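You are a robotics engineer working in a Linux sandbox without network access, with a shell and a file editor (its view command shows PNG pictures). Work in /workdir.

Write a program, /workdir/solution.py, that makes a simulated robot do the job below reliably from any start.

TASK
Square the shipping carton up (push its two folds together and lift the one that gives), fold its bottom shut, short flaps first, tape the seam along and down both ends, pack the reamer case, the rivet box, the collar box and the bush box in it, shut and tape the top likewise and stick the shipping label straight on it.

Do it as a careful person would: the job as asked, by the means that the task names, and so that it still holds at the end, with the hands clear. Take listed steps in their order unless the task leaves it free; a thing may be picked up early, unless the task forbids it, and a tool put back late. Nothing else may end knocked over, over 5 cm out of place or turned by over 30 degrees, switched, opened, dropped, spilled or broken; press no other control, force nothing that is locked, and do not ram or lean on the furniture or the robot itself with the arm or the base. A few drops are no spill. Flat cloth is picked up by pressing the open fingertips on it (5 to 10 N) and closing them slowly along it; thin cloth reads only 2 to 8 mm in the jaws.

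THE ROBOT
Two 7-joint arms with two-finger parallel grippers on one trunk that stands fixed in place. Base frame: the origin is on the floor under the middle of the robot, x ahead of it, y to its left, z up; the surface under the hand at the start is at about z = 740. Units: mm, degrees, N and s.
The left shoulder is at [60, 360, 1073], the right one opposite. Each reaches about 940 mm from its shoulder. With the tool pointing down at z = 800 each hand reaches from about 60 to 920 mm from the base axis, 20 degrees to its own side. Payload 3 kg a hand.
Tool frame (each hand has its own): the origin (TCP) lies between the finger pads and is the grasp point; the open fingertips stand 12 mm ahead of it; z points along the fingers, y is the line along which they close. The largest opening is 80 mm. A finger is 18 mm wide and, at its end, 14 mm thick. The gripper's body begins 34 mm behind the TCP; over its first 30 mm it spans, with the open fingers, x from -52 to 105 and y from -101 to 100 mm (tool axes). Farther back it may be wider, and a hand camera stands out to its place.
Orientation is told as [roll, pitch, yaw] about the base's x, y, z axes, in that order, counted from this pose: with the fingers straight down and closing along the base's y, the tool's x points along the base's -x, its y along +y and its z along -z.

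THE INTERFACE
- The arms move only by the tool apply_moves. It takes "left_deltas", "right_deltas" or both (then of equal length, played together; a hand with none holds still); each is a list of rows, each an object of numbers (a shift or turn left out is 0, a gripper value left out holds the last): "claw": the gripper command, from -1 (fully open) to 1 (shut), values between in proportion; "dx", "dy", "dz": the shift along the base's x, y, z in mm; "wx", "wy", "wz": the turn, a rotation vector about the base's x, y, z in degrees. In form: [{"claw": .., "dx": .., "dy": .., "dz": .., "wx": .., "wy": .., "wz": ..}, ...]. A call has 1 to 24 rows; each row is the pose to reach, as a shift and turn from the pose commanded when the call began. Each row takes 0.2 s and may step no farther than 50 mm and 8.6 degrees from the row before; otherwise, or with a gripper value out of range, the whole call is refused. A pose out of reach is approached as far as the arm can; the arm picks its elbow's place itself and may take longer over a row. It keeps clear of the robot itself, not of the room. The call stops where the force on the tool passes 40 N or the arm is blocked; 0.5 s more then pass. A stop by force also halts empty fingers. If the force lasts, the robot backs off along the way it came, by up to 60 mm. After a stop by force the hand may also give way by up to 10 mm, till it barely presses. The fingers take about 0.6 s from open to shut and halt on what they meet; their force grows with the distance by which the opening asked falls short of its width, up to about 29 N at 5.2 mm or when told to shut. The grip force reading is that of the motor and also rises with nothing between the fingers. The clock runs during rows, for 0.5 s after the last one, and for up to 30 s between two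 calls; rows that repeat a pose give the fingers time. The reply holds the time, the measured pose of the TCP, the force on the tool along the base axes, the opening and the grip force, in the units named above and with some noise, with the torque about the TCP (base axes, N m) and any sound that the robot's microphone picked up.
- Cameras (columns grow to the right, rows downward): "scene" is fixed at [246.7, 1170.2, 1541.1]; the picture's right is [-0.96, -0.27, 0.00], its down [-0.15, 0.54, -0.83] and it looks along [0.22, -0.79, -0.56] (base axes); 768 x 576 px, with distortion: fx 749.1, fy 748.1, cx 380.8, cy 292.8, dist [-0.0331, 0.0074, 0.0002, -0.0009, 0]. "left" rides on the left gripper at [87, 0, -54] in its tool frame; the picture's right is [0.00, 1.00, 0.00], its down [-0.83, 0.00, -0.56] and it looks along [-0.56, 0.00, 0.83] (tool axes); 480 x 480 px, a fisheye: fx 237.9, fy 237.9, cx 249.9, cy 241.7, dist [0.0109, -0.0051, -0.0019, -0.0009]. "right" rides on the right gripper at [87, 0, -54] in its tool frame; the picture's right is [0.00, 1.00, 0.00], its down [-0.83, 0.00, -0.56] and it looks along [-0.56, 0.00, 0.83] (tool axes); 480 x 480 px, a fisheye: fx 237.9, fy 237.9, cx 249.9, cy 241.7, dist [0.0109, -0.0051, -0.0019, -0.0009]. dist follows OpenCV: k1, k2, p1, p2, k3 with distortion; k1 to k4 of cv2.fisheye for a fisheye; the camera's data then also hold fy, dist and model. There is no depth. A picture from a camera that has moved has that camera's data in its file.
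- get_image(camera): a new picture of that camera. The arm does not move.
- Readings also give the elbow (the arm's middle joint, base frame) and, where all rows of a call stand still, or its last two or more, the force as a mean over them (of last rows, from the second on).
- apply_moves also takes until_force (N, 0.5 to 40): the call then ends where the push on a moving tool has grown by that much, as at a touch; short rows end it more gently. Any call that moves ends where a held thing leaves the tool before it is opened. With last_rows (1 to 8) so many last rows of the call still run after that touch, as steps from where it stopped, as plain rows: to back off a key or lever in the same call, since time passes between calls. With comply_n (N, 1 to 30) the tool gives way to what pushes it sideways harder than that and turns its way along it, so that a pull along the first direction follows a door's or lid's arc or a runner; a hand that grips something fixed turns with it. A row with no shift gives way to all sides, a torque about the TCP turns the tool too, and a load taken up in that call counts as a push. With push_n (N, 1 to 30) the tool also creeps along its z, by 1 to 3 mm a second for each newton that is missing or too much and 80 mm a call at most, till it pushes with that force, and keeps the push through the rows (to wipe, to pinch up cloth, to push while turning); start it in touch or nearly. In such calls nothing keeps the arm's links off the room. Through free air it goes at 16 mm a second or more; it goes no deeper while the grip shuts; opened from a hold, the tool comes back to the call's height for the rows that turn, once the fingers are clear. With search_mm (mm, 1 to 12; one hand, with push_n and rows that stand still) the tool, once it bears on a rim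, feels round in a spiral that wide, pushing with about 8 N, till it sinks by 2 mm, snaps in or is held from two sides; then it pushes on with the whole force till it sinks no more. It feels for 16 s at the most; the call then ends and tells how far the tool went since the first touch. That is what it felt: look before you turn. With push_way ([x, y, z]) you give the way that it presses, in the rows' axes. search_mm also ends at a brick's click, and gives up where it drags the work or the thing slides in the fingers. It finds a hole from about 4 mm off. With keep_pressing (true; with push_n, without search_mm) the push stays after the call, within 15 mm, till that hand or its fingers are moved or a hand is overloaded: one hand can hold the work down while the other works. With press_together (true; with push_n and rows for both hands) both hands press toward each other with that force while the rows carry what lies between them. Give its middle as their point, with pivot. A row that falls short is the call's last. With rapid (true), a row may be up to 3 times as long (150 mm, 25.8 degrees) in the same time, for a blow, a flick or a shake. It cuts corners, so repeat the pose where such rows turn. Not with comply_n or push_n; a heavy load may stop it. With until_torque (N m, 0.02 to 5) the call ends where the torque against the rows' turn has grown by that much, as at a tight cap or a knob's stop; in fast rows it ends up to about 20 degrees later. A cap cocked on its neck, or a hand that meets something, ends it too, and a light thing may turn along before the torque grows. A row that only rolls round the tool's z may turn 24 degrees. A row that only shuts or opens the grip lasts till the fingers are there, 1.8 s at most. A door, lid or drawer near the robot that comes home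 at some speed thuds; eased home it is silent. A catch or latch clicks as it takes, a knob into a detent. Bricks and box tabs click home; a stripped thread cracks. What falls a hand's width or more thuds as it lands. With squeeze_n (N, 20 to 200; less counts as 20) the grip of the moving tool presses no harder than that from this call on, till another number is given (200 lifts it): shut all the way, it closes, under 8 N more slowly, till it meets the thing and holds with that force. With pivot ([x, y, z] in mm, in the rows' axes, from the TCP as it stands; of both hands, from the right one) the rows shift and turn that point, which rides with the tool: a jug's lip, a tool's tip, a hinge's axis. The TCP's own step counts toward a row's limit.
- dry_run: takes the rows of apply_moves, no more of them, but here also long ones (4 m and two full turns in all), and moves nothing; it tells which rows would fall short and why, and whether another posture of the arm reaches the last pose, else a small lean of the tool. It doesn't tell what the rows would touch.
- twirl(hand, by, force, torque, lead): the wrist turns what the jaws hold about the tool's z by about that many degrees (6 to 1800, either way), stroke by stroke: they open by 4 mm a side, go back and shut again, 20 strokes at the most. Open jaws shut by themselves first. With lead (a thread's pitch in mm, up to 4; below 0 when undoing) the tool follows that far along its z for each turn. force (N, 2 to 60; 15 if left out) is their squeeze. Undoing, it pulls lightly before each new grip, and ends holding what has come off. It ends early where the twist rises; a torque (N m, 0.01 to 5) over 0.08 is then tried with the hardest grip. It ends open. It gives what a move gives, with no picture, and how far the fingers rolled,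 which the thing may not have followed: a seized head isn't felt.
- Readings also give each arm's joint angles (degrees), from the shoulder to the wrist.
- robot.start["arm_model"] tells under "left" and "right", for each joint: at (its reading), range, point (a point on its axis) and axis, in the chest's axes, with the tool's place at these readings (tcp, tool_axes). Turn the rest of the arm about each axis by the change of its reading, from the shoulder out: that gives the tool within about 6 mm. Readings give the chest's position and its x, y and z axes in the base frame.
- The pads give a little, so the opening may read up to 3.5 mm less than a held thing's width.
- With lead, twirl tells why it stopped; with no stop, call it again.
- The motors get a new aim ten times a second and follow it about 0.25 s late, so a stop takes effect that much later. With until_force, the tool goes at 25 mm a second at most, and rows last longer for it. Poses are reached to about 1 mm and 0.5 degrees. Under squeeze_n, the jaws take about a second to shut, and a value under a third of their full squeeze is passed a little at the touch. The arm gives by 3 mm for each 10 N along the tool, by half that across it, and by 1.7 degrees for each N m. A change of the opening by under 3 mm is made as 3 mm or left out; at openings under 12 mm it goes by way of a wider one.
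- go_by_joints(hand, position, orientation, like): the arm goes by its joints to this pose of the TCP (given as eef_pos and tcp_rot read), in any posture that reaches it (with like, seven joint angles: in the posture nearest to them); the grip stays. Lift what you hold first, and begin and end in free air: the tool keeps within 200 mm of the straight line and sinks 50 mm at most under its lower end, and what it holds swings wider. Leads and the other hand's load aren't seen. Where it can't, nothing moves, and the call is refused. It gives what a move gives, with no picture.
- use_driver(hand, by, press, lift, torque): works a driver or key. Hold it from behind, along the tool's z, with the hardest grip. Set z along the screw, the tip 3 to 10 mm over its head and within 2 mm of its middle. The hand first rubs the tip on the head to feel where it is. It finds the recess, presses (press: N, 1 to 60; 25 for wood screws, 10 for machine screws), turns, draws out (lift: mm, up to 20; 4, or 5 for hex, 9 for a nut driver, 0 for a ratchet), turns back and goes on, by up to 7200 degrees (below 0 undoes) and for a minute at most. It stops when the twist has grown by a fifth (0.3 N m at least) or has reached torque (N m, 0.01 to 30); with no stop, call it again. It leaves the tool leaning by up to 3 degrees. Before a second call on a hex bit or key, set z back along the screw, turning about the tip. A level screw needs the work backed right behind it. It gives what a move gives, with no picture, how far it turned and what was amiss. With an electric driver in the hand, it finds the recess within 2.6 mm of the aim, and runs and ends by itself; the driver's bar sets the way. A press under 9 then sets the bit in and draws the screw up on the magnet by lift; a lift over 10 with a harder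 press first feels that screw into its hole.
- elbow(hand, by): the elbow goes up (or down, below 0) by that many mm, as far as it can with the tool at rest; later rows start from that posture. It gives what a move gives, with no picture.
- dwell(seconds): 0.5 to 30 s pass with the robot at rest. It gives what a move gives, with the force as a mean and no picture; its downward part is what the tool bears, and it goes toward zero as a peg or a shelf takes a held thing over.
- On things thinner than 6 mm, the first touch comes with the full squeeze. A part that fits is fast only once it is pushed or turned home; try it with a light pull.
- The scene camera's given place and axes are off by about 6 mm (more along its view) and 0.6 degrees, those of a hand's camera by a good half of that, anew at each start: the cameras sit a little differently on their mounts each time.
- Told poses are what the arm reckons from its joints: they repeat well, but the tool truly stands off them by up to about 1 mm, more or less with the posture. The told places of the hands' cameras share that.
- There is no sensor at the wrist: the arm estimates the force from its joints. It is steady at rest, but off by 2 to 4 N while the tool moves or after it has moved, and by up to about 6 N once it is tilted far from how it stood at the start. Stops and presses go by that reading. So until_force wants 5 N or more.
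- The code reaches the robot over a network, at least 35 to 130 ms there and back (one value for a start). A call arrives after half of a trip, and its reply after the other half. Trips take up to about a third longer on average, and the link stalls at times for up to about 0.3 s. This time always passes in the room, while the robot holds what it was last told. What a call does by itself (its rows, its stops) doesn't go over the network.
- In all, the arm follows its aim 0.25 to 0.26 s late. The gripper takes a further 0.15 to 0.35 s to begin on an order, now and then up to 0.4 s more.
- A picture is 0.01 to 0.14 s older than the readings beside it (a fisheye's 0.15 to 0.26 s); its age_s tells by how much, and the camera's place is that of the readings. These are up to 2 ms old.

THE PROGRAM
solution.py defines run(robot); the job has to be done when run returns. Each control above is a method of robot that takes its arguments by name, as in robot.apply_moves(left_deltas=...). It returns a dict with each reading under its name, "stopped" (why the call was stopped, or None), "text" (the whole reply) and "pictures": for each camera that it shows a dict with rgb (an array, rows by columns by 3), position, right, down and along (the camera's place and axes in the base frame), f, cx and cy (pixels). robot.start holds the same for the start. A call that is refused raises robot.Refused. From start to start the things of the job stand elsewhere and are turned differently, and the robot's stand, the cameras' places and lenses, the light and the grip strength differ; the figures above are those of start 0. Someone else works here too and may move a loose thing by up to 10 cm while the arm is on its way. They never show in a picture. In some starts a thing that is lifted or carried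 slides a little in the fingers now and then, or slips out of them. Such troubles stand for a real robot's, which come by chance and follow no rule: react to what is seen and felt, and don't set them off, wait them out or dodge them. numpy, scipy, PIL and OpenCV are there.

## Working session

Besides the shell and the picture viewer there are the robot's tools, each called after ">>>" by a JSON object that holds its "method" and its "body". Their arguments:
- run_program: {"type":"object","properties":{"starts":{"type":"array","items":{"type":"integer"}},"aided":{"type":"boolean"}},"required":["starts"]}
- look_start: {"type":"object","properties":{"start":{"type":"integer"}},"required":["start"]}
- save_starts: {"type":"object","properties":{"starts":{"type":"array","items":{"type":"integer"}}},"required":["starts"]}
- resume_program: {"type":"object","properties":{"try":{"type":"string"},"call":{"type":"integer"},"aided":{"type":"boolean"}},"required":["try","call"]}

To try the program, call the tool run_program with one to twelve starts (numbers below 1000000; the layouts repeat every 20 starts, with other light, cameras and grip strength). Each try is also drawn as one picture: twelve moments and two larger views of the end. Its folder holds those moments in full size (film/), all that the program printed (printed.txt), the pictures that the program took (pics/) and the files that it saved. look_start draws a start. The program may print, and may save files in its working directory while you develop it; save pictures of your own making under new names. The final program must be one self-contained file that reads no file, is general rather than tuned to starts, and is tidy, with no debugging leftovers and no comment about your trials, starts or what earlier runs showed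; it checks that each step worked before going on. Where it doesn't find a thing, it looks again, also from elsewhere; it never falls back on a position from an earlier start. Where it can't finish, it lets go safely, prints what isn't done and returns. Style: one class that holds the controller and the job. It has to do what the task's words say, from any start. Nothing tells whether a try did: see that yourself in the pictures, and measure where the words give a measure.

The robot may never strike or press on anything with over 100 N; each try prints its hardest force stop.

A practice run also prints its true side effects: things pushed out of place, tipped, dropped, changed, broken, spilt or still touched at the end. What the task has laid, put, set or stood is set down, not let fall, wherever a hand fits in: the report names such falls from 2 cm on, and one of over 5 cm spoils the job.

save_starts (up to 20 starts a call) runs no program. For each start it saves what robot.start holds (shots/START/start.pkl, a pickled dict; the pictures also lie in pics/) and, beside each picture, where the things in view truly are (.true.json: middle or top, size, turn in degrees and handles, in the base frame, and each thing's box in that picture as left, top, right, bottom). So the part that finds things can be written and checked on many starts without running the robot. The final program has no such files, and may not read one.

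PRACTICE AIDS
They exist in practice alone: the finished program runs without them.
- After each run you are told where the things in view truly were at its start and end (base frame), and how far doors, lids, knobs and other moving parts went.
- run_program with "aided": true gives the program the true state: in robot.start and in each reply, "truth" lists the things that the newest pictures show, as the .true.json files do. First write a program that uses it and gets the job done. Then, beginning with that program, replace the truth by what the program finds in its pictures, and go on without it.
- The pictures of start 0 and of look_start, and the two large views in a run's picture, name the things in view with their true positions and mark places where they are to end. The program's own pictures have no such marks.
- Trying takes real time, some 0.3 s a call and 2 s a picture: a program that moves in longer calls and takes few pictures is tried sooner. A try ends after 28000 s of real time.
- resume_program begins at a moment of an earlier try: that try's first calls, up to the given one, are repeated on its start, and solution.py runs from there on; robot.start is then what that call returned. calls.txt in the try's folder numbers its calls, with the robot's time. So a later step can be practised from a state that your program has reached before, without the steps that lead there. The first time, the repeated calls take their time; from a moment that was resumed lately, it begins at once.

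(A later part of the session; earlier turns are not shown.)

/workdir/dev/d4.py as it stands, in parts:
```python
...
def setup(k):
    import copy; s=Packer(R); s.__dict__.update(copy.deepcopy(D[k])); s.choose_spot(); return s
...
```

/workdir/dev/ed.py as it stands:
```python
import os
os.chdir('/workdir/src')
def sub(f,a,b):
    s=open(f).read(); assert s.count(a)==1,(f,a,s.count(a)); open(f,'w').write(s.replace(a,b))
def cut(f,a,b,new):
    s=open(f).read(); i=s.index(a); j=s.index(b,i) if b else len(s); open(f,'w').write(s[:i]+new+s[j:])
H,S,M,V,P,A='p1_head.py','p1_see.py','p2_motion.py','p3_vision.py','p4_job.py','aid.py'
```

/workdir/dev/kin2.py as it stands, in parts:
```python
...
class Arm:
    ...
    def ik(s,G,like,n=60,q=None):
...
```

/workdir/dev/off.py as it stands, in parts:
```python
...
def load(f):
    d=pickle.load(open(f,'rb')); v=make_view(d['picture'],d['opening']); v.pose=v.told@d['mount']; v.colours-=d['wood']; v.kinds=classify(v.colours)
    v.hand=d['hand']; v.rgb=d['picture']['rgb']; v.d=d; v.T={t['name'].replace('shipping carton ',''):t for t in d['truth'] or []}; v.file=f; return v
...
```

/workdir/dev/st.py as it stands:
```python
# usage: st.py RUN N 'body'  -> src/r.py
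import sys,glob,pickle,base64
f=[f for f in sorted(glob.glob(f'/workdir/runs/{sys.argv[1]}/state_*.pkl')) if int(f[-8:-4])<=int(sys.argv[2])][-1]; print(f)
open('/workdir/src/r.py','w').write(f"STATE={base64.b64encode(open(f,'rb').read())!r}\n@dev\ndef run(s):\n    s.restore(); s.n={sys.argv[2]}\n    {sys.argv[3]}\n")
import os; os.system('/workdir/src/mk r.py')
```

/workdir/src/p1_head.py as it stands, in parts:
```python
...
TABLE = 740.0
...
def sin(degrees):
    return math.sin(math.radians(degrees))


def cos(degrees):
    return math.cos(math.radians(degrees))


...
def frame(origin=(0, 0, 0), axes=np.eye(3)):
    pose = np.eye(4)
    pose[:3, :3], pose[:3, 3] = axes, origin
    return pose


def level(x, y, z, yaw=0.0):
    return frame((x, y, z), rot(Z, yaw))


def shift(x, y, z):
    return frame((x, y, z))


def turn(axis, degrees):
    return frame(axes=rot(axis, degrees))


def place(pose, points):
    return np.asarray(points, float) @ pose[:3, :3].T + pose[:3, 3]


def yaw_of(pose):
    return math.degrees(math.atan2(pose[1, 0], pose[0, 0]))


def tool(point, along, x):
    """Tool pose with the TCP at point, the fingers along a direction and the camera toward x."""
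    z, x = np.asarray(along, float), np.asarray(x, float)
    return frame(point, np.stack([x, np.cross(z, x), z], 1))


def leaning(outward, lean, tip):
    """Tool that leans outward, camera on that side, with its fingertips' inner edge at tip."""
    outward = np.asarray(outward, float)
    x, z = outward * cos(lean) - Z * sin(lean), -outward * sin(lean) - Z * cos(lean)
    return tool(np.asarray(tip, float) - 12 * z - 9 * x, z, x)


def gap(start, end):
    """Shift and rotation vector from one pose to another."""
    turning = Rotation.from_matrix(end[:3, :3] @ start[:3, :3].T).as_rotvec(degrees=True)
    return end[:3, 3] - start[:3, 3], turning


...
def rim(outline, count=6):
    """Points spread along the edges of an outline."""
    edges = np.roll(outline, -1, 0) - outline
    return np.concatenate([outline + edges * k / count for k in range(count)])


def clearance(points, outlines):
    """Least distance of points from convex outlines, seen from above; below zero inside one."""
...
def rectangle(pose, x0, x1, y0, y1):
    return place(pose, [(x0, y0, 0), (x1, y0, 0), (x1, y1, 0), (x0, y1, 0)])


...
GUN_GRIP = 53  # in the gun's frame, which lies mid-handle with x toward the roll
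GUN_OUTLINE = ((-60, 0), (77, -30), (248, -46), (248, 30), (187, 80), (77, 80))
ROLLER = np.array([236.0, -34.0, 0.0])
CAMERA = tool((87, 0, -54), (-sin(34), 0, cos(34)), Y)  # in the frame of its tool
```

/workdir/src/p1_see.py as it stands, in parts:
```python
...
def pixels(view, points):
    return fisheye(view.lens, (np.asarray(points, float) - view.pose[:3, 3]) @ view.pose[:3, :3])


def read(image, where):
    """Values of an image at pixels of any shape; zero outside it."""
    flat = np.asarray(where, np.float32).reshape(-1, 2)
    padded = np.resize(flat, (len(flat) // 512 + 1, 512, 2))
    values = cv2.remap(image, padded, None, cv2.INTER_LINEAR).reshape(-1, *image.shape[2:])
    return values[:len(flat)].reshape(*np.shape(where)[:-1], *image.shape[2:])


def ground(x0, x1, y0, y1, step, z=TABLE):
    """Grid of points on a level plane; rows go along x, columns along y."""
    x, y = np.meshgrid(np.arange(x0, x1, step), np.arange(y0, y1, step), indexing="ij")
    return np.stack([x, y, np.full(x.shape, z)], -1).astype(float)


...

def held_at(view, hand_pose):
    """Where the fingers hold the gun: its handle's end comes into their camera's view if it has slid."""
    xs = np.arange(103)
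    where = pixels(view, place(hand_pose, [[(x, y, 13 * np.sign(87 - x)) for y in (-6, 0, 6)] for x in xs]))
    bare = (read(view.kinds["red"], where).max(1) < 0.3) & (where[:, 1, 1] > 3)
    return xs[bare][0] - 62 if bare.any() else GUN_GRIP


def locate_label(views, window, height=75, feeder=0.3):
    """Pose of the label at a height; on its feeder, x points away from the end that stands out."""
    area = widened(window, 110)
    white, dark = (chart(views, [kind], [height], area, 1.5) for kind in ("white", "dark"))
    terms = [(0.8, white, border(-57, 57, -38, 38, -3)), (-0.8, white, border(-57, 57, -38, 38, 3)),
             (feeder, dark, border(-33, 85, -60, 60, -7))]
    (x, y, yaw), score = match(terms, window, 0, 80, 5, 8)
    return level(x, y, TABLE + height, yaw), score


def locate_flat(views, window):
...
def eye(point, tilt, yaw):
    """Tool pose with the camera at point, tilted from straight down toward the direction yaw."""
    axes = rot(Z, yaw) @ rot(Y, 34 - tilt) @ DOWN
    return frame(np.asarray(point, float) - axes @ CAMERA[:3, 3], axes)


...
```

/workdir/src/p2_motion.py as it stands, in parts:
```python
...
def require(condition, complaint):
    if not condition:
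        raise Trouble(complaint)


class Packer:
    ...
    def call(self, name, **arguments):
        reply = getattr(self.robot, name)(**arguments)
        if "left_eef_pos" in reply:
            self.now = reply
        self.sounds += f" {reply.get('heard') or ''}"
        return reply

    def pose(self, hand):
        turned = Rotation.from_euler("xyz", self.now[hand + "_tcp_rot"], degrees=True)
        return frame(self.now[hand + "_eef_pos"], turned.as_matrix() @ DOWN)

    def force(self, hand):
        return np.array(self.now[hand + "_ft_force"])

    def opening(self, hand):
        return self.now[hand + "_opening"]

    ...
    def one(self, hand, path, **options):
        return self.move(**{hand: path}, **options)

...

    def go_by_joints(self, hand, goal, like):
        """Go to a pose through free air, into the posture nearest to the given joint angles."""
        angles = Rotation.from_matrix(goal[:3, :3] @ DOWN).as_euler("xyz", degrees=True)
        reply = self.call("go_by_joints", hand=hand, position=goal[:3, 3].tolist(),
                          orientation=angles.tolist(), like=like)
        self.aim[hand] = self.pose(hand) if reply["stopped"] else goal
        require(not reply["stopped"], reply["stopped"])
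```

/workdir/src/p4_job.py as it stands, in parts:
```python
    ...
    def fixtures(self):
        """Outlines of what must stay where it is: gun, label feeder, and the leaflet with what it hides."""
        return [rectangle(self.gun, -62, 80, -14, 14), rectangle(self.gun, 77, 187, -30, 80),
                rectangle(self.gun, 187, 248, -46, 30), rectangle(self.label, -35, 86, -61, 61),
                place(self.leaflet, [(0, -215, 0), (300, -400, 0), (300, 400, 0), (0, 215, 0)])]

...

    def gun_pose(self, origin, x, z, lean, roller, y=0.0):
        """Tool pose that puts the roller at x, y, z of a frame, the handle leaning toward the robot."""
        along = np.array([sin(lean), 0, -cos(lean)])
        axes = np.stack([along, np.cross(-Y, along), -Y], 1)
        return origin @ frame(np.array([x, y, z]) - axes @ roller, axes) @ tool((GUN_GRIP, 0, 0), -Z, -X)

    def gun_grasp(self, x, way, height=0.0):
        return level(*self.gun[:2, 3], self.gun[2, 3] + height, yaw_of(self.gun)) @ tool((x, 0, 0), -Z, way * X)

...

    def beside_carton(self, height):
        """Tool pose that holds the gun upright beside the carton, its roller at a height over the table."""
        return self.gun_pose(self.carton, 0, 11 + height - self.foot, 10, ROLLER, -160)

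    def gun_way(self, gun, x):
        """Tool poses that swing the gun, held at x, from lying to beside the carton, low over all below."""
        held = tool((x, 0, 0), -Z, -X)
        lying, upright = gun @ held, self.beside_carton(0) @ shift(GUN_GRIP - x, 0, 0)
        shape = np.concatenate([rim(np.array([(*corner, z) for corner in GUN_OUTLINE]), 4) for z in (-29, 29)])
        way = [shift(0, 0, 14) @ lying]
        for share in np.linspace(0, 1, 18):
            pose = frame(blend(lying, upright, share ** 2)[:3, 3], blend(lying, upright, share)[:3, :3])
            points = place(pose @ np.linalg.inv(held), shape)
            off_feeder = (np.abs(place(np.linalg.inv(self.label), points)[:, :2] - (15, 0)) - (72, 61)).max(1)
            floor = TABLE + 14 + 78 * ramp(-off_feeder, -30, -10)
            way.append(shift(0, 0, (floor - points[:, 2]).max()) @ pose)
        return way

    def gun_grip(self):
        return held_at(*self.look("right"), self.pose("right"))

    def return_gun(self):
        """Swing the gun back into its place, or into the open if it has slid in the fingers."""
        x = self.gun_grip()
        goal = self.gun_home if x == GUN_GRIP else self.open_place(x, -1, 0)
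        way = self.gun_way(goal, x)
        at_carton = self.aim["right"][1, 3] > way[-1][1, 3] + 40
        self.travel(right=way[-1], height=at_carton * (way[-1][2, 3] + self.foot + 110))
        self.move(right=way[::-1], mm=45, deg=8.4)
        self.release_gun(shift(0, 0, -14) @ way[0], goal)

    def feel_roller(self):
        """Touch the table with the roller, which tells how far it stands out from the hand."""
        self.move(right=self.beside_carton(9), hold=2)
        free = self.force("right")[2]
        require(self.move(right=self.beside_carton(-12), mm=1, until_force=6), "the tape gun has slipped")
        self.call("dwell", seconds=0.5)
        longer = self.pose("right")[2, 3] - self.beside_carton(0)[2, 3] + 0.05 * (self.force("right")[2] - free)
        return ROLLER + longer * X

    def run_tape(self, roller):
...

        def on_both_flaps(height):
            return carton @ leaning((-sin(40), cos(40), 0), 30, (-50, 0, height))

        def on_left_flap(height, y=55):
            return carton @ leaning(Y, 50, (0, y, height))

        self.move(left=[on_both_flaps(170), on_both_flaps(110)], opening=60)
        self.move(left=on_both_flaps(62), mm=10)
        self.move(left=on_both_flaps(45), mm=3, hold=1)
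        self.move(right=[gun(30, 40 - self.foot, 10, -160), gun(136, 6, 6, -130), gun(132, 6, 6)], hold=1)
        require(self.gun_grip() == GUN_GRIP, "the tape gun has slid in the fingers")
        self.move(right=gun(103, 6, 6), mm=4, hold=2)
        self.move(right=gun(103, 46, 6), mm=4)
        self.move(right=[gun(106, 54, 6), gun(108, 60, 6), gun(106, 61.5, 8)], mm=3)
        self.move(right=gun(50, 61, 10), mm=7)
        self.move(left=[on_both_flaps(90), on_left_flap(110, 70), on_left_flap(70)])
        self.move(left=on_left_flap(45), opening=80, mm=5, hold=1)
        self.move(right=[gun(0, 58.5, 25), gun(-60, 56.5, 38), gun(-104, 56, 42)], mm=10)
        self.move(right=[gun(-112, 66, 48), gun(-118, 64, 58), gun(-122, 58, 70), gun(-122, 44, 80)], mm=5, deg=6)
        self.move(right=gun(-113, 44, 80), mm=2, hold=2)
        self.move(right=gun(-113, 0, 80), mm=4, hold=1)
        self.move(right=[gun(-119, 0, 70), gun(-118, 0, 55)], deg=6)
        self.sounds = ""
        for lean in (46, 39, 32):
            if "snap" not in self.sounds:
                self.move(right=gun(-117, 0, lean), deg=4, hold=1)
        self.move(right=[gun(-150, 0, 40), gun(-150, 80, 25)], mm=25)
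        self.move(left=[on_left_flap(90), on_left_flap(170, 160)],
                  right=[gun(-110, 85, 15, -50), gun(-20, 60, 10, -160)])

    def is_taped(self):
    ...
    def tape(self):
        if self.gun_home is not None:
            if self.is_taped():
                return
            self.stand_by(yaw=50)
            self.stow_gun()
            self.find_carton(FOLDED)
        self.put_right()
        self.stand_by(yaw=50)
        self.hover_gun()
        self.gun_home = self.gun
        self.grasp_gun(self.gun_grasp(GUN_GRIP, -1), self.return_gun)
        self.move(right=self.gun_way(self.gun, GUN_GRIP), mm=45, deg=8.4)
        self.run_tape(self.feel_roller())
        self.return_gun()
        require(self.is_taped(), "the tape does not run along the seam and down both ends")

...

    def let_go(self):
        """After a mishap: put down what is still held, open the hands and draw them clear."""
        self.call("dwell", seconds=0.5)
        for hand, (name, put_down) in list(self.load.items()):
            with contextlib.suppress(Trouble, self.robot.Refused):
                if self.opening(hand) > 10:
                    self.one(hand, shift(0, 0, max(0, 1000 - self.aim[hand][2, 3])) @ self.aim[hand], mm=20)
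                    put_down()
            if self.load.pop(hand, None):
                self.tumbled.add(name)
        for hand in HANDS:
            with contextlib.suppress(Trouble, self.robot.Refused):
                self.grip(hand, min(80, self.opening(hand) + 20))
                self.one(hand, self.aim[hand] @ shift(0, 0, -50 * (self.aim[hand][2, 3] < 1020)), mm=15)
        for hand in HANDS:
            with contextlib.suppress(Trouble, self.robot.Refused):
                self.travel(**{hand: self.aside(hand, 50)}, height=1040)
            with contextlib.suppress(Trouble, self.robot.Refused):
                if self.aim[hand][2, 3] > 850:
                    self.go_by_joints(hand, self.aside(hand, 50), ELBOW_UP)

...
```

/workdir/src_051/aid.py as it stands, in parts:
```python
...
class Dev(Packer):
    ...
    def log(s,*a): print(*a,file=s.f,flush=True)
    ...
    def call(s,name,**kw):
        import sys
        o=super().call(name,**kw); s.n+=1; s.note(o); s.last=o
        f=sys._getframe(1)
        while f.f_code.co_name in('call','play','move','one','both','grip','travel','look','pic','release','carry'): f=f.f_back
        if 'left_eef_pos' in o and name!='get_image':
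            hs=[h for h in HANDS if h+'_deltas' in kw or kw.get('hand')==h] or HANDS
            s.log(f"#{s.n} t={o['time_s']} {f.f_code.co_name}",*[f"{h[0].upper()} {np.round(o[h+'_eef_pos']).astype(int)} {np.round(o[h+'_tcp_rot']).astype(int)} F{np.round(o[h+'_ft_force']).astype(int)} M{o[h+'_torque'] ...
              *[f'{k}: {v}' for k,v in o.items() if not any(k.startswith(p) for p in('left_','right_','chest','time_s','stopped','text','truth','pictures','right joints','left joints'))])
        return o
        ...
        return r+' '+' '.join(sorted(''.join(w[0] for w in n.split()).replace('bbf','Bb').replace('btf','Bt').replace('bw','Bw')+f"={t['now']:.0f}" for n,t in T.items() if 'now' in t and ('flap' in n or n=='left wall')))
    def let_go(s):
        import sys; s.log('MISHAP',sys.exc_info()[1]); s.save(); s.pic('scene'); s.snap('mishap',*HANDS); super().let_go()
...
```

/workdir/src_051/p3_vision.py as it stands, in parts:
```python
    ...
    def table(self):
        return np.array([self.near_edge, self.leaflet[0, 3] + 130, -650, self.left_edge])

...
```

```bash
cd /workdir; cp -r src src_053; cd dev; cat > e2.py <<'E'
from ed import *
cut(S,'def held_at(','def locate_label','''def held_at(view, hand_pose):
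    """Where along its handle the fingers hold the gun, and how far the handle lies from their camera.

    The handle's end comes into view if it has slid, and it looks the wider the nearer it is.
    """
    def red(points):
        return read(view.kinds["red"], pixels(view, place(hand_pose, points)))

    camera = place(np.linalg.inv(hand_pose), view.pose[:3, 3])
    band = red(camera + ground(-0.25, 0.26, -0.8, 0.8, 0.005, 1)) > 0.9
    width = sum(np.cumprod(half, 1).sum(1) for half in (band[:, 160:], band[:, 159::-1])) * 0.005
    xs = np.arange(103)
    back = np.array([[(x, y, 13 * np.sign(87 - x)) for y in (-6, 0, 6)] for x in xs])
    bare = (red(back).max(1) < 0.3) & (pixels(view, place(hand_pose, back[:, 1]))[:, 1] > 3)
    return xs[bare][0] - 62 if bare.any() else GUN_GRIP, 22 / max(0.2, np.percentile(width, (35, 45, 55, 65)).mean())


''')
sub(H,'ROLLER = np.array([236.0, -34.0, 0.0])\n','GUN_HOLD = tool((GUN_GRIP - 236, 34, 0), -Z, -X)  # the tool, seen from the roller\n')
cut(P,'    def gun_pose(','    def gun_grasp','''    def gun_pose(self, hold, x, y, z, lean):
        """Tool pose that puts the roller at x, y, z of the carton, the handle leaning toward the robot."""
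        along = np.array([sin(lean), 0, -cos(lean)])
        return self.carton @ frame((x, y, z), np.stack([along, np.cross(-Y, along), -Y], 1)) @ hold

''')
cut(P,'    def beside_carton(','    def gun_way','''    def beside_carton(self, height, hold=GUN_HOLD):
        """Tool pose that holds the gun upright beside the carton, its roller at a height over the table."""
        return self.gun_pose(hold, 0, -160, 11 + height - self.foot, 10)

''')
sub(P,'''        x = self.gun_grip()
''','''        x, _ = self.gun_grip()
''')
cut(P,'    def feel_roller(','        def on_left_flap','''    def gun_droop(self, lying):
        """How the gun has pivoted in the fingers, given how far its handle was from the camera as it lay."""
        x, distance = self.gun_grip()
        require(x == GUN_GRIP, "the tape gun has slid in the fingers")
        return turn(Y, math.degrees((distance - lying) / CAMERA[0, 3]))

    def feel_roller(self, hold):
        """Touch the table with the roller, which tells how much farther than reckoned it stands out."""
        self.move(right=self.beside_carton(9, hold), hold=2)
        free = self.force("right")[2]
        require(self.move(right=self.beside_carton(-12, hold), mm=1, until_force=6), "the tape gun has slipped")
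        self.call("dwell", seconds=0.5)
        return self.pose("right")[2, 3] - self.beside_carton(0, hold)[2, 3] + 0.05 * (self.force("right")[2] - free)

    def run_tape(self, lying):
        """Up the far wall, along the seam, down the near wall, and tilt the gun to cut."""
        droop = self.gun_droop(lying)
        hold = shift(-self.feel_roller(GUN_HOLD @ droop), 0, 0) @ GUN_HOLD

        def gun(x, z, lean, y=0.0):
            return self.gun_pose(hold @ droop, x, y, z, lean)

        def on_both_flaps(height):
            return self.carton @ leaning(-X, 28, (-55, 0, height))

''')
sub(P,'return carton @ leaning(Y, 50, (0, y, height))','return self.carton @ leaning(Y, 50, (0, y, height))')
sub(P,'''        self.move(left=on_both_flaps(62), mm=10)
        self.move(left=on_both_flaps(45), mm=3, hold=1)
''','''        self.move(left=on_both_flaps(58), mm=10)
        self.move(left=on_both_flaps(47), mm=2, hold=1)
''')
sub(P,'''        require(self.gun_grip() == GUN_GRIP, "the tape gun has slid in the fingers")
''','''        droop = self.gun_droop(lying)
''')
sub(P,'''        self.move(right=[gun(-150, 0, 40), gun(-150, 80, 25)], mm=25)
        self.move(left=[on_left_flap(90), on_left_flap(170, 160)],
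                  right=[gun(-110, 85, 15, -50), gun(-20, 60, 10, -160)])
''','''        self.move(right=[gun(-150, 0, 40), gun(-150, 110, 25)], mm=25)
        self.raise_elbow("right")
        self.move(left=[on_left_flap(90), on_left_flap(170, 160)],
                  right=[gun(-100, 120, 15, -40), gun(-20, 105, 10, -160)])
        self.raise_elbow("right")
''')
sub(P,'''        self.move(right=self.gun_way(self.gun, GUN_GRIP), mm=45, deg=8.4)
        self.run_tape(self.feel_roller())
''','''        _, lying = self.gun_grip()
        self.move(right=self.gun_way(self.gun, GUN_GRIP), mm=45, deg=8.4)
        self.run_tape(lying)
''')
sub(M,'''    def go_by_joints(''','''    def raise_elbow(self, hand):
        """Bring an elbow that has swung out and down back up, with the tool at rest."""
        with contextlib.suppress(self.robot.Refused):
            if self.now[hand + "_elbow"][2] < 1360:
                self.call("elbow", hand=hand, by=1400 - self.now[hand + "_elbow"][2])

    def go_by_joints(''')
cut(P,'        for hand, (name, put_down) in list(self.load.items()):','            if self.load.pop(hand, None):','''        for hand, (name, put_down) in list(self.load.items()):
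            for way_down in (put_down, put_down, functools.partial(self.lower, hand)):
                with contextlib.suppress(Trouble, self.robot.Refused):
                    if hand in self.load and self.opening(hand) > 10:
                        self.raise_elbow(hand)
                        self.one(hand, shift(0, 0, max(0, 1000 - self.aim[hand][2, 3])) @ self.aim[hand], mm=20)
                        way_down()
''')
sub(P,'''    def let_go(self):''','''    def lower(self, hand):
        """Lower what a hand holds until it touches down, wherever that is."""
        self.one(hand, shift(0, 0, TABLE + 15 - self.aim[hand][2, 3]) @ self.aim[hand], mm=5, until_force=8)

    def let_go(self):''')
sub(A,"o{o[h+'_opening']:.0f} Q","o{o[h+'_opening']:.0f}{'g%.0f'%o[h+'_grip_force'] if o[h+'_grip_force']>5 else ''} Q")
sub(A,"    def let_go(s):","""    def gun_droop(s,l):
        r=super().gun_droop(l); t=s.T.get('red tape gun'); tr=None
        if t:
            inv=np.linalg.inv(s.pose('right')); h=place(inv,t['handles'][0]); c=place(inv,t['centre']); tr=np.degrees(np.arctan2(c[2]-h[2],h[0]-c[0])).round(1)
        s.log('    DROOP %.1f'%-gap(np.eye(4),r)[1][1],'true',tr); return r
    WATCH=False
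    def move(s,left=None,right=None,**k):
        import sys; r=super().move(left,right,**k)
        if s.WATCH and left is not None and sys._getframe(1).f_code.co_name=='run_tape':
            s.call('get_image',camera='scene'); T=s.fresh; s.log('    WATCH',*[f"{n} {T[n]['centre'][:2]}" for n in T if n in('shipping carton','inside','left wall','right wall','back wall')],T.get('shipping carton',{}).get('yaw'))
        return r
    def let_go(s):""")
E
python3 e2.py; cd ../src; grep -n "ROLLER\|gun_pose" p*.py; grep -n "STEP" ../runs/053_start21/log.txt ../runs/053_start23/log.txt | grep -i "tape"; cd ../dev; python3 st.py 053_start21 110 "s.WATCH=True; s.attempt(s.tape); s.attempt(s.stow_gun)"
```

```text
p4_job.py:445:    def gun_pose(self, hold, x, y, z, lean):
p4_job.py:543:        return self.gun_pose(hold, 0, -160, 11 + height - self.foot, 10)
p4_job.py:592:            return self.gun_pose(hold @ droop, x, y, z, lean)
../runs/053_start21/log.txt:114:STEP tape #110
../runs/053_start23/log.txt:124:STEP tape #120
../runs/053_start23/log.txt:358:STEP tape #361
/workdir/runs/053_start21/state_0110.pkl
```

>>> {"method": "resume_program", "body": {"try": "053_start21", "call": 110, "aided": true}}

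```text
start 21: the program ran to its end; ended at 271 s after 15 calls; force stops 0; side effects: tape gun is still touched; picture: runs/055_start21/film.png
truly, at the start (base frame, mm): shipping carton middle [405.0, 57.0, 742.0], turned -107.0 degrees; reamer case middle [430.0, 303.0, 752.0], turned 146.0 degrees; shipping carton inside top [362.0, 70.0, 818.0], turned -107.0 degrees; rivet box middle [280.0, 281.0, 758.0], turned -52.0 degrees; collar box middle [592.0, 346.0, 758.0], turned 5.0 degrees; bush box middle [379.0, 450.0, 757.0], turned -23.0 degrees; shipping label middle [756.0, -206.0, 815.0], turned -83.0 degrees; shipping carton back wall middle [361.0, -87.0, 751.0], turned to 178.0 degrees (shut 90.0, open 0.0); shipping carton back top flap middle [446.0, -113.0, 751.0], turned to 0.0 degrees (shut 90.0, open 0.0); shipping carton back bottom flap middle [276.0, -61.0, 751.0], turned to 0.0 degrees (shut 90.0, open 0.0); shipping carton front top flap middle [490.0, 31.0, 742.0], turned to 0.0 degrees (shut 90.0, open 0.0); shipping carton left wall middle [413.0, 85.0, 748.0], turned to 2.0 degrees (shut 90.0, open 0.0); shipping carton left top flap middle [495.0, 61.0, 748.0], turned to 0.0 degrees (shut 90.0, open 0.0); shipping carton front bottom flap middle [320.0, 82.0, 742.0], turned to 0.0 degrees (shut 90.0, open 0.0); shipping carton left bottom flap middle [332.0, 110.0, 748.0], turned to 0.0 degrees (shut 90.0, open 0.0); red tape gun middle [515.0, -232.0, 769.0], turned 7.0 degrees
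truly, at the end (base frame, mm): shipping carton middle [483.0, 240.0, 866.0], turned 180.0 degrees; reamer case middle [548.0, 561.0, 752.0], turned -180.0 degrees; shipping carton inside top [482.0, 164.0, 911.0], turned 180.0 degrees; rivet box middle [698.0, 546.0, 758.0], turned 0.0 degrees; collar box middle [592.0, 346.0, 758.0], turned 5.0 degrees; bush box middle [379.0, 450.0, 757.0], turned -23.0 degrees; shipping label middle [756.0, -206.0, 815.0], turned -83.0 degrees; red tape gun middle [508.0, 6.0, 900.0], turned -6.0 degrees; shipping carton right bottom flap middle [411.0, 163.0, 914.0], turned to 88.6 degrees (shut 90.0, open 0.0); shipping carton back bottom flap middle [476.0, 116.0, 941.0], turned to 50.8 degrees (shut 90.0, open 0.0); shipping carton front bottom flap middle [483.0, 210.0, 941.0], turned to 51.8 degrees (shut 90.0, open 0.0); shipping carton back wall middle [476.0, 87.0, 866.0], turned to 92.2 degrees (shut 90.0, open 0.0); shipping carton right wall middle [373.0, 164.0, 866.0], turned to 87.8 degrees (shut 90.0, open 0.0); shipping carton left bottom flap middle [548.0, 164.0, 914.0], turned to 88.6 degrees (shut 90.0, open 0.0); shipping carton back top flap middle [476.0, 87.0, 778.0], turned to 0.4 degrees (shut 90.0, open 0.0); shipping carton left wall middle [586.0, 163.0, 866.0], turned to 87.8 degrees (shut 90.0, open 0.0)
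truly, parts that move: shipping carton back wall turns from 90 (shut) to 0 (open) degrees: 178 at the start, 45 to 178 on the way, 92.2 at the end; shipping carton back top flap turns from 90 (shut) to 0 (open) degrees: 0 at the start, -0.2 to 1.4 on the way, 0.4 at the end; shipping carton back bottom flap turns from 90 (shut) to 0 (open) degrees: 0 at the start, -89.8 to 90.1 on the way, 50.8 at the end; shipping carton front top flap turns from 90 (shut) to 0 (open) degrees: 0 at the start, 0 to 2.8 on the way, 1.9 at the end; shipping carton left wall turns from 90 (shut) to 0 (open) degrees: 2 at the start, 2 to 135 on the way, 87.8 at the end; shipping carton left top flap turns from 90 (shut) to 0 (open) degrees: 0 at the start, 0 to 0.3 on the way, 0.2 at the end; shipping carton front bottom flap turns from 90 (shut) to 0 (open) degrees: 0 at the start, -90.7 to 90.1 on the way, 51.8 at the end; shipping carton left bottom flap turns from 90 (shut) to 0 (open) degrees: 0 at the start, 0 to 101.1 on the way, 88.6 at the end
```

```bash
cd /workdir; ./lg 055 200 | tail -18
```

```text
 s.WATCH=True; s.attempt(s.tape); s.attempt(s.stow_gun)
 ~~~~~~~~~^^^^^^^^
 File "solution.py", line 1696, in attempt
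 s.log('STEP',getattr(step,'__name__',None) or step.args,f'#{s.n}'); s.save(); return super().attempt(step,*a)
 ~~~~~~~~~~~~~~~^^^^^^^^^
 File "solution.py", line 1583, in attempt
 return step()
 File "solution.py", line 1446, in tape
 self.run_tape(lying)
 ~~~~~~~~~~~~~^^^^^^^
 File "solution.py", line 1402, in run_tape
 self.move(left=[on_both_flaps(170), on_both_flaps(110)], opening=60)
 ~~~~~~~~~^^^^^^^^^^^^^^^^^^^^^^^^^^^^^^^^^^^^^^^^^^^^^^^^^^^^^^^^^^^
 File "solution.py", line 1691, in move
 s.call('get_image',camera='scene'); T=s.fresh; s.log(' WATCH',*[f"{n} {T[n]['centre'][:2]}" for n in T if n in('shipping carton','inside','left wall','right wall','back wall')],T.get('shipping carton
 ~~~~^^^^^^^^^^
KeyError: 'centre'
```

```bash
cd /workdir/dev; sed -i "s/if n in('shipping carton','inside','left wall','right wall','back wall')/if n in('shipping carton','left wall','right wall','back wall')/" ../src/aid.py; python3 st.py 053_start21 110 "s.WATCH=True; s.attempt(s.tape); s.attempt(s.stow_gun)"
```

```text
/workdir/runs/053_start21/state_0110.pkl
```

>>> {"method": "resume_program", "body": {"try": "053_start21", "call": 110, "aided": true}}

```text
start 21: the program ran to its end; ended at 346 s after 53 calls; force stops 0; side effects: none; picture: runs/056_start21/film.png
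truly, at the start (base frame, mm): shipping carton middle [405.0, 57.0, 742.0], turned -107.0 degrees; reamer case middle [430.0, 303.0, 752.0], turned 146.0 degrees; shipping carton inside top [362.0, 70.0, 818.0], turned -107.0 degrees; rivet box middle [280.0, 281.0, 758.0], turned -52.0 degrees; collar box middle [592.0, 346.0, 758.0], turned 5.0 degrees; bush box middle [379.0, 450.0, 757.0], turned -23.0 degrees; shipping label middle [756.0, -206.0, 815.0], turned -83.0 degrees; shipping carton back wall middle [361.0, -87.0, 751.0], turned to 178.0 degrees (shut 90.0, open 0.0); shipping carton back top flap middle [446.0, -113.0, 751.0], turned to 0.0 degrees (shut 90.0, open 0.0); shipping carton back bottom flap middle [276.0, -61.0, 751.0], turned to 0.0 degrees (shut 90.0, open 0.0); shipping carton front top flap middle [490.0, 31.0, 742.0], turned to 0.0 degrees (shut 90.0, open 0.0); shipping carton left wall middle [413.0, 85.0, 748.0], turned to 2.0 degrees (shut 90.0, open 0.0); shipping carton left top flap middle [495.0, 61.0, 748.0], turned to 0.0 degrees (shut 90.0, open 0.0); shipping carton front bottom flap middle [320.0, 82.0, 742.0], turned to 0.0 degrees (shut 90.0, open 0.0); shipping carton left bottom flap middle [332.0, 110.0, 748.0], turned to 0.0 degrees (shut 90.0, open 0.0); red tape gun middle [515.0, -232.0, 769.0], turned 7.0 degrees
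truly, at the end (base frame, mm): shipping carton middle [483.0, 241.0, 866.0], turned 180.0 degrees; reamer case middle [548.0, 561.0, 752.0], turned -180.0 degrees; shipping carton inside top [483.0, 164.0, 911.0], turned 180.0 degrees; rivet box middle [698.0, 546.0, 758.0], turned 0.0 degrees; collar box middle [592.0, 346.0, 758.0], turned 5.0 degrees; bush box middle [379.0, 450.0, 757.0], turned -23.0 degrees; shipping label middle [756.0, -206.0, 815.0], turned -83.0 degrees; red tape gun middle [516.0, -228.0, 769.0], turned 8.0 degrees; shipping carton left bottom flap middle [548.0, 165.0, 913.0], turned to 90.0 degrees (shut 90.0, open 0.0); shipping carton front bottom flap middle [483.0, 203.0, 917.0], turned to 90.3 degrees (shut 90.0, open 0.0); shipping carton left wall middle [586.0, 163.0, 866.0], turned to 87.7 degrees (shut 90.0, open 0.0); shipping carton back bottom flap middle [476.0, 125.0, 917.0], turned to 90.1 degrees (shut 90.0, open 0.0); shipping carton right bottom flap middle [411.0, 163.0, 913.0], turned to 90.0 degrees (shut 90.0, open 0.0); shipping carton left top flap middle [586.0, 163.0, 782.0], turned to 0.2 degrees (shut 90.0, open 0.0); shipping carton back wall middle [476.0, 87.0, 866.0], turned to 92.3 degrees (shut 90.0, open 0.0); shipping carton front top flap middle [483.0, 239.0, 778.0], turned to 2.0 degrees (shut 90.0, open 0.0)
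truly, parts that move: shipping carton back wall turns from 90 (shut) to 0 (open) degrees: 178 at the start, 92.2 to 178 on the way, 92.3 at the end; shipping carton back top flap turns from 90 (shut) to 0 (open) degrees: 0 at the start, 0 to 1.8 on the way, 0.3 at the end; shipping carton back bottom flap turns from 90 (shut) to 0 (open) degrees: 0 at the start, 0 to 90.3 on the way, 90.1 at the end; shipping carton front top flap turns from 90 (shut) to 0 (open) degrees: 0 at the start, 0 to 2 on the way, 2 at the end; shipping carton left wall turns from 90 (shut) to 0 (open) degrees: 2 at the start, 2 to 87.8 on the way, 87.7 at the end; shipping carton left top flap turns from 90 (shut) to 0 (open) degrees: 0 at the start, 0 to 0.2 on the way, 0.2 at the end; shipping carton front bottom flap turns from 90 (shut) to 0 (open) degrees: 0 at the start, 0 to 90.3 on the way, 90.3 at the end; shipping carton left bottom flap turns from 90 (shut) to 0 (open) degrees: 0 at the start, 0 to 90 on the way, 90 at the end
```

```bash
cd /workdir; sed 's/M\[[^]]*\]//g; s/  */ /g; s/\[ /[/g; s/stops so far.*//' runs/056_start21/log.txt | cut -c1-170 | sed -n '6,70p'
```

```text
#115 t=253.6 grasp_gun R [475 -252 830] [0 0 8] F[-2 0 0] o50 Q[-4 10 17 151 -9 20 13] 
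#116 t=256.8 grasp_gun R [475 -252 769] [0 0 8] F[-2 0 0] o50 Q[2 21 9 148 -18 11 20] 
#117 t=258.7 grasp_gun R [475 -252 769] [0 0 8] F[0 0 0] o22g24 Q[2 21 9 148 -18 11 20] 
#119 t=263.1 tape R [484 6 954] [89 80 -1] F[0 -1 -4] o22g24 Q[-26 28 50 134 100 63 10] 
 DROOP 6.3 true 5.6
#121 t=264.6 feel_roller R [484 6 946] [58 78 -32] F[1 -1 -4] o22g24 Q[-24 26 50 135 101 58 12] 
#122 t=267.1 feel_roller R [484 6 939] [58 78 -32] F[0 0 -4] o22g24 Q[-24 27 49 135 100 57 11] stopped in row 10 (right hand): the force on the tool changed by as much as
#123 t=268.2 feel_roller L [480 501 1060] [0 0 -50] F[0 -1 1] o80 Q[10 -19 -27 139 -10 59 -61] R [484 6 940] [58 78 -32] F[0 0 -4] o22g24 Q[-24 27 49 135 100 57 11] 
#124 t=270.9 run_tape L [428 165 992] [0 -28 0] F[0 -2 -1] o60 Q[0 -27 33 165 -5 14 38] 
 WATCH shipping carton [483.0, 240.0] back wall [476.0, 87.0] right wall [373.0, 164.0] left wall [586.0, 163.0] 180.0
#126 t=272.7 run_tape L [428 165 941] [0 -28 0] F[0 -2 10] o60 Q[-16 -20 48 167 -12 3 46] 
 WATCH shipping carton [483.0, 239.0] right wall [373.0, 163.0] back wall [476.0, 86.0] left wall [586.0, 162.0] 180.0
#128 t=274.8 run_tape L [428 164 933] [0 -28 0] F[-2 -2 23] o59 Q[-21 -19 53 167 -14 1 47] 
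 WATCH shipping carton [483.0, 239.0] right wall [373.0, 162.0] back wall [476.0, 85.0] left wall [586.0, 161.0] 180.0
#130 t=277.6 run_tape R [627 168 1060] [45 81 -44] F[2 0 -4] o22g24 Q[-1 41 46 94 86 41 43] 
 DROOP 6.3 true 5.4
#132 t=280.2 run_tape R [600 166 1060] [48 80 -42] F[6 0 -5] o23g24 Q[-3 38 48 99 90 40 39] heard: rip
#133 t=282.7 run_tape R [599 166 1100] [47 80 -43] F[4 -1 -5] o23g24 Q[-3 34 48 99 89 40 44] heard: rip
#134 t=285.1 run_tape R [594 168 1117] [52 79 -38] F[3 -1 -3] o22g24 Q[-4 32 49 99 90 40 44] 
#135 t=287.4 run_tape R [531 168 1119] [58 78 -32] F[2 0 5] o22g24 Q[-9 24 56 110 100 40 35] heard: rip, rip
#136 t=291.2 run_tape L [479 224 951] [1 -50 -90] F[-2 -2 2] o60 Q[87 -62 -93 152 -24 31 -74] 
 WATCH shipping carton [483.0, 239.0] right wall [373.0, 163.0] left wall [586.0, 161.0] back wall [476.0, 85.0] 180.0
#138 t=293.0 run_tape L [480 225 933] [0 -50 -90] F[-4 -1 29] o80 Q[89 -62 -96 152 -24 30 -76] 
 WATCH shipping carton [483.0, 240.0] left wall [586.0, 162.0] right wall [373.0, 164.0] back wall [476.0, 86.0] 180.0
#140 t=298.4 run_tape R [305 164 1088] [83 49 -9] F[1 -1 3] o22g24 Q[-7 -15 65 142 143 54 -4] heard: rip, rip, rip, rip
#141 t=299.6 run_tape R [277 164 1084] [83 47 -9] F[1 -2 2] o22g24 Q[-3 -19 65 145 147 55 -6] heard: rip
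#142 t=307.7 run_tape R [194 163 1015] [88 19 -6] F[1 0 -4] o22g24 Q[149 -14 -79 150 164 53 -76] 
#143 t=310.1 run_tape R [181 164 976] [89 10 -6] F[0 -1 -5] o22g24 Q[164 -46 -99 149 160 52 -116] heard: rip
#144 t=312.0 run_tape R [187 163 976] [89 11 -6] F[-8 -1 -4] o23g25 Q[163 -46 -99 149 159 51 -115] 
#145 t=315.0 run_tape R [188 164 932] [89 11 -6] F[-6 0 -2] o23g24 Q[164 -67 -107 146 153 48 -131] heard: rip
#146 t=317.3 run_tape R [229 164 1000] [85 34 -7] F[1 -1 -5] o23g24 Q[155 -71 -96 142 164 32 -116] 
#147 t=318.6 run_tape R [253 164 1019] [84 44 -9] F[1 -2 -5] o23g24 Q[153 -67 -93 139 164 28 -102] 
#148 t=319.8 run_tape R [273 164 1031] [82 51 -10] F[-1 -1 -5] o23g24 Q[152 -67 -92 136 164 22 -94] heard: snap
#149 t=321.9 run_tape R [282 165 1158] [76 64 -14] F[0 -1 -6] o22g24 Q[144 -47 -74 129 162 11 -54] 
#150 t=324.1 raise_elbow R [283 164 1158] [77 64 -14] F[-1 -1 -4] o22g25 Q[94 -16 -29 137 137 31 3] 
#151 t=326.1 run_tape L [478 329 1050] [1 -50 -90] F[-3 0 3] o80 Q[69 -68 -77 145 -18 56 -76] R [463 6 1158] [59 78 -30] F[0 1 -4] o22g24 Q[83 -20 -51 138 95 50 39] 
 WATCH shipping carton [483.0, 241.0] right wall [373.0, 164.0] left wall [586.0, 163.0] back wall [476.0, 87.0] 180.0
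#154 t=329.1 return_gun R [484 7 954] [89 80 -1] F[1 -1 -4] o22g24 Q[73 29 -52 137 122 98 21] 
#155 t=333.5 return_gun R [475 -251 784] [0 -1 8] F[-1 0 -2] o22g24 Q[95 57 -68 142 84 51 -46] 
#156 t=335.1 release_gun R [475 -252 770] [0 0 8] F[0 -1 2] o22g24 Q[93 58 -66 141 85 50 -47] 
#157 t=336.6 release_gun R [475 -252 768] [0 0 8] F[0 0 2] o56 Q[93 58 -66 141 85 50 -47] 
#158 t=338.0 release_gun R [474 -252 920] [0 0 8] F[0 0 -1] o56 Q[111 53 -95 145 64 63 -37] 
#159 t=341.1 find_carton L [605 291 1067] [0 -18 -135] F[-2 -1 2] o80 Q[111 -51 -88 106 -34 85 -102] R [356 42 1067] [0 -18 45] F[-1 -1 -2] o56 Q[150 65 -110 136 69 70 -3
 CARTON [480.2 165.4] yaw 0.4 moved 1 flaps [76 78 88 86] shear 2 fit 0.41; err [0.7 1.4] Bb=90 Bt=0 fbf=90 lbf=90 ltf=0 lw=88 rbf=90 rtf=0
 TAPE 1.0
STEP stow_gun #161
#162 t=345.9 hover_gun R [509 -247 960] [0 0 8] F[-1 -1 1] o56 Q[107 52 -97 138 58 67 -35] 
 SEEN red tape gun [423.9 -255.6 769. ] 8.0 fit [0.74] err [-2.1 2.4] 0.0 tilt 0
```

```bash
cd /workdir; for r in $(ls -d runs/0{35,36,40,46,47,51,52}_*); do grep -q "run_tape\| tape " $r/log.txt || continue; echo -n "$(basename $r) $(grep SURVEY $r/log.txt | sed 's/ *SURVEY spot//; s/edges.*//') "; grep -E "R \[.*\] \[ *(89|90|91) +1[01] " $r/log.txt | grep -oE "Q\[[^]]*\]" | sed 's/  */ /g; s/\[ /[/' | sed -n '3p;6p' | tr '\n' ' '; echo; done; cat dev/d4.py | head -30
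```

```text
047_start24  [540.   52.7]  Q[21 7 27 162 137 79 -73] Q[28 25 19 156 136 84 -85] 
051_start23  [525.   46.5]  Q[26 5 27 164 142 79 -74] 
051_start33  [505.   51.7]  Q[21 4 31 167 141 81 -74] Q[32 6 27 164 152 79 -76] 
051_start34  [475.   69.3]  
051_start38  [530.   32.1]  Q[26 4 23 166 140 81 -74] Q[32 23 12 160 132 88 -84] 
052_start21  [490.  161.2]  Q[-56 -20 128 152 164 80 -60] Q[-79 -16 151 149 164 76 -68] 
052_start23  [525.   46.5]  Q[25 6 28 164 144 80 -76] 
052_start34  [475.   69.3]  Q[25 5 34 166 147 80 -77] Q[25 5 28 166 138 81 -75] 
052_start35  [525.   41.5]  Q[23 5 24 166 135 81 -74] Q[15 6 33 165 137 80 -75] 
from off import *
D=pickle.load(open('scenes.pkl','rb'))
class R:
    start={h+k:v for h in HANDS for k,v in (('_eef_pos',[400,0,1000]),('_tcp_rot',[0,0,0]))}
def setup(k):
    import copy; s=Packer(R); s.__dict__.update(copy.deepcopy(D[k])); s.choose_spot(); return s
class Stop(Exception): pass
def fake(s):
    s.aim['left']=s.aside('left'); s.H=[]
    def travel(left=None,right=None,height=0,**k):
        if left is not None: s.aim['left']=left; s.H.append(round(height))
    def move(left=None,right=None,**k):
        if left is not None: s.aim['left']=left if isinstance(left,np.ndarray) else left[-1]
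        return k.get('until_force')==7
    s.travel,s.move=travel,move; s.look=lambda *a:[]; s.find_box=lambda *a,**k:None; s.stand_by=lambda *a,**k:None
    s.opening=lambda h:s.w
    op=s.pick
    def pick(n,g): s.w=g.span; s.out.append(f'{n[:3]} {g.room:.0f}'); return op(n,g)
    s.pick=pick; s.grip=lambda *a:s.w; s.out=[]
    od=s.drag
    def drag(n): b=s.boxes[n]; od(n); s.out.append(f'DRAG {n[:3]} {b[:2,3].round()}->{s.boxes[n][:2,3].round()}')
    s.drag=drag
if __name__=='__main__':
  for k in range(20):
    s=setup(k); t=time.time(); fake(s)
    try: s.make_room()
    except Trouble as e: s.out.append(str(e))
    print(k,s.out,'| pack room',[round(s.best_grasp(n,True).room) for n in s.boxes],[h for h in s.H if h>900 and h!=1060],f'{time.time()-t:.1f}s')
```

```bash
cd /workdir/dev; cat > q3.py <<'E'
from kin2 import *
a=Arm('right')
def q5(s,x,y,foot=126):
    s.carton=level(x-6,y,TABLE+foot); out=[]
    for p in((-122,0,44,80),(-113,0,0,80)):
        q,e,P=a.ik(s.gun_pose(GUN_HOLD,*p),[25,5,27,165,140,80,-75]); out.append(f'{q[3]:.0f}/{q[4]:.0f}'+('!' if e>1 else ''))
    return ' '.join(out)
for k in range(20):
    s=setup(k); x,y=s.spot; r=[]
    for m in(240,210):
        y2=math.sqrt(248**2-(min(x,560)-365)**2)-153
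        while clearance(rim(rectangle(level(x,y2,0),-135,135,-m,110),12),s.fixtures()[:4])<15: y2+=5
        r.append(f'{y2:.0f}: '+q5(s,x,y2))
    print(k,s.spot.round(),q5(s,x,y),'|',' | '.join(r),' gun',s.gun[:2,3].round(),round(yaw_of(s.gun)),'label',s.label[:2,3].round())
E
python3 q3.py
```

```text
0 [560. 145.] 150/146 147/143 | 85: 159/141 156/138 | 55: 163/138 160/135  gun [ 470. -307.] 19 label [ 788. -208.]
1 [490. 161.] 152/157 150/154 | 101: 162/155 160/151 | 71: 168/153 165/148  gun [ 424. -261.] 8 label [ 756. -204.]
2 [560.  10.] 169/133 166/129 | 0: 171/131 167/127 | 0: 171/131 167/127  gun [ 422. -487.] 16 label [ 726. -369.]
3 [525.  46.] 168/144 165/140 | 36: 170/143 166/138 | 36: 170/143 166/138  gun [ 316. -441.] 2 label [ 626. -333.]
4 [540.  48.] 167/141 163/137 | 23: 170/138 166/134 | 23: 170/138 166/134  gun [ 423. -524.] -7 label [ 697. -332.]
5 [560.   0.] 171/131 167/127 | 0: 171/131 167/127 | 0: 171/131 167/127  gun [ 479. -490.] -13 label [ 819. -413.]
6 [560.   0.] 171/131 167/127 | 0: 171/131 167/127 | 0: 171/131 167/127  gun [ 365. -492.] 2 label [ 676. -385.]
7 [560.   0.] 171/131 167/127 | 0: 171/131 167/127 | 0: 171/131 167/127  gun [ 416. -540.] 1 label [ 727. -436.]
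8 [515. 109.] 159/151 157/147 | 49: 169/146 166/142 | 44: 170/146 166/141  gun [ 353. -425.] 14 label [ 678. -276.]
9 [560.   0.] 171/131 167/127 | 0: 171/131 167/127 | 0: 171/131 167/127  gun [ 409. -438.] -18 label [ 799. -361.]
10 [555.  41.] 166/138 162/134 | 6: 171/133 167/129 | 6: 171/133 167/129  gun [ 410. -410.] 3 label [ 730. -305.]
11 [560.   0.] 171/131 167/127 | 0: 171/131 167/127 | 0: 171/131 167/127  gun [ 458. -503.] -11 label [ 804. -380.]
12 [560.   0.] 171/131 167/127 | 0: 171/131 167/127 | 0: 171/131 167/127  gun [ 412. -520.] 1 label [ 740. -415.]
13 [505.  52.] 169/149 166/144 | 52: 169/149 166/144 | 52: 169/149 166/144  gun [ 322. -389.] 8 label [ 686. -337.]
14 [475.  69.] 169/156 166/151 | 69: 169/156 166/151 | 69: 169/156 166/151  gun [ 324. -470.] 15 label [ 650. -353.]
15 [525.  41.] 169/143 166/139 | 36: 170/143 166/138 | 36: 170/143 166/138  gun [ 319. -444.] 2 label [ 629. -336.]
16 [560.   0.] 171/131 167/127 | 0: 171/131 167/127 | 0: 171/131 167/127  gun [ 417. -492.] 2 label [ 728. -385.]
17 [475.  69.] 169/156 166/151 | 69: 169/156 166/151 | 69: 169/156 166/151  gun [ 304. -529.] 9 label [ 674. -453.]
18 [530.  32.] 170/141 166/137 | 32: 170/141 166/137 | 32: 170/141 166/137  gun [ 298. -466.] -2 label [ 648. -398.]
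19 [520.  41.] 170/144 166/140 | 41: 170/144 166/140 | 41: 170/144 166/140  gun [ 349. -409.] -3 label [ 699. -369.]
```

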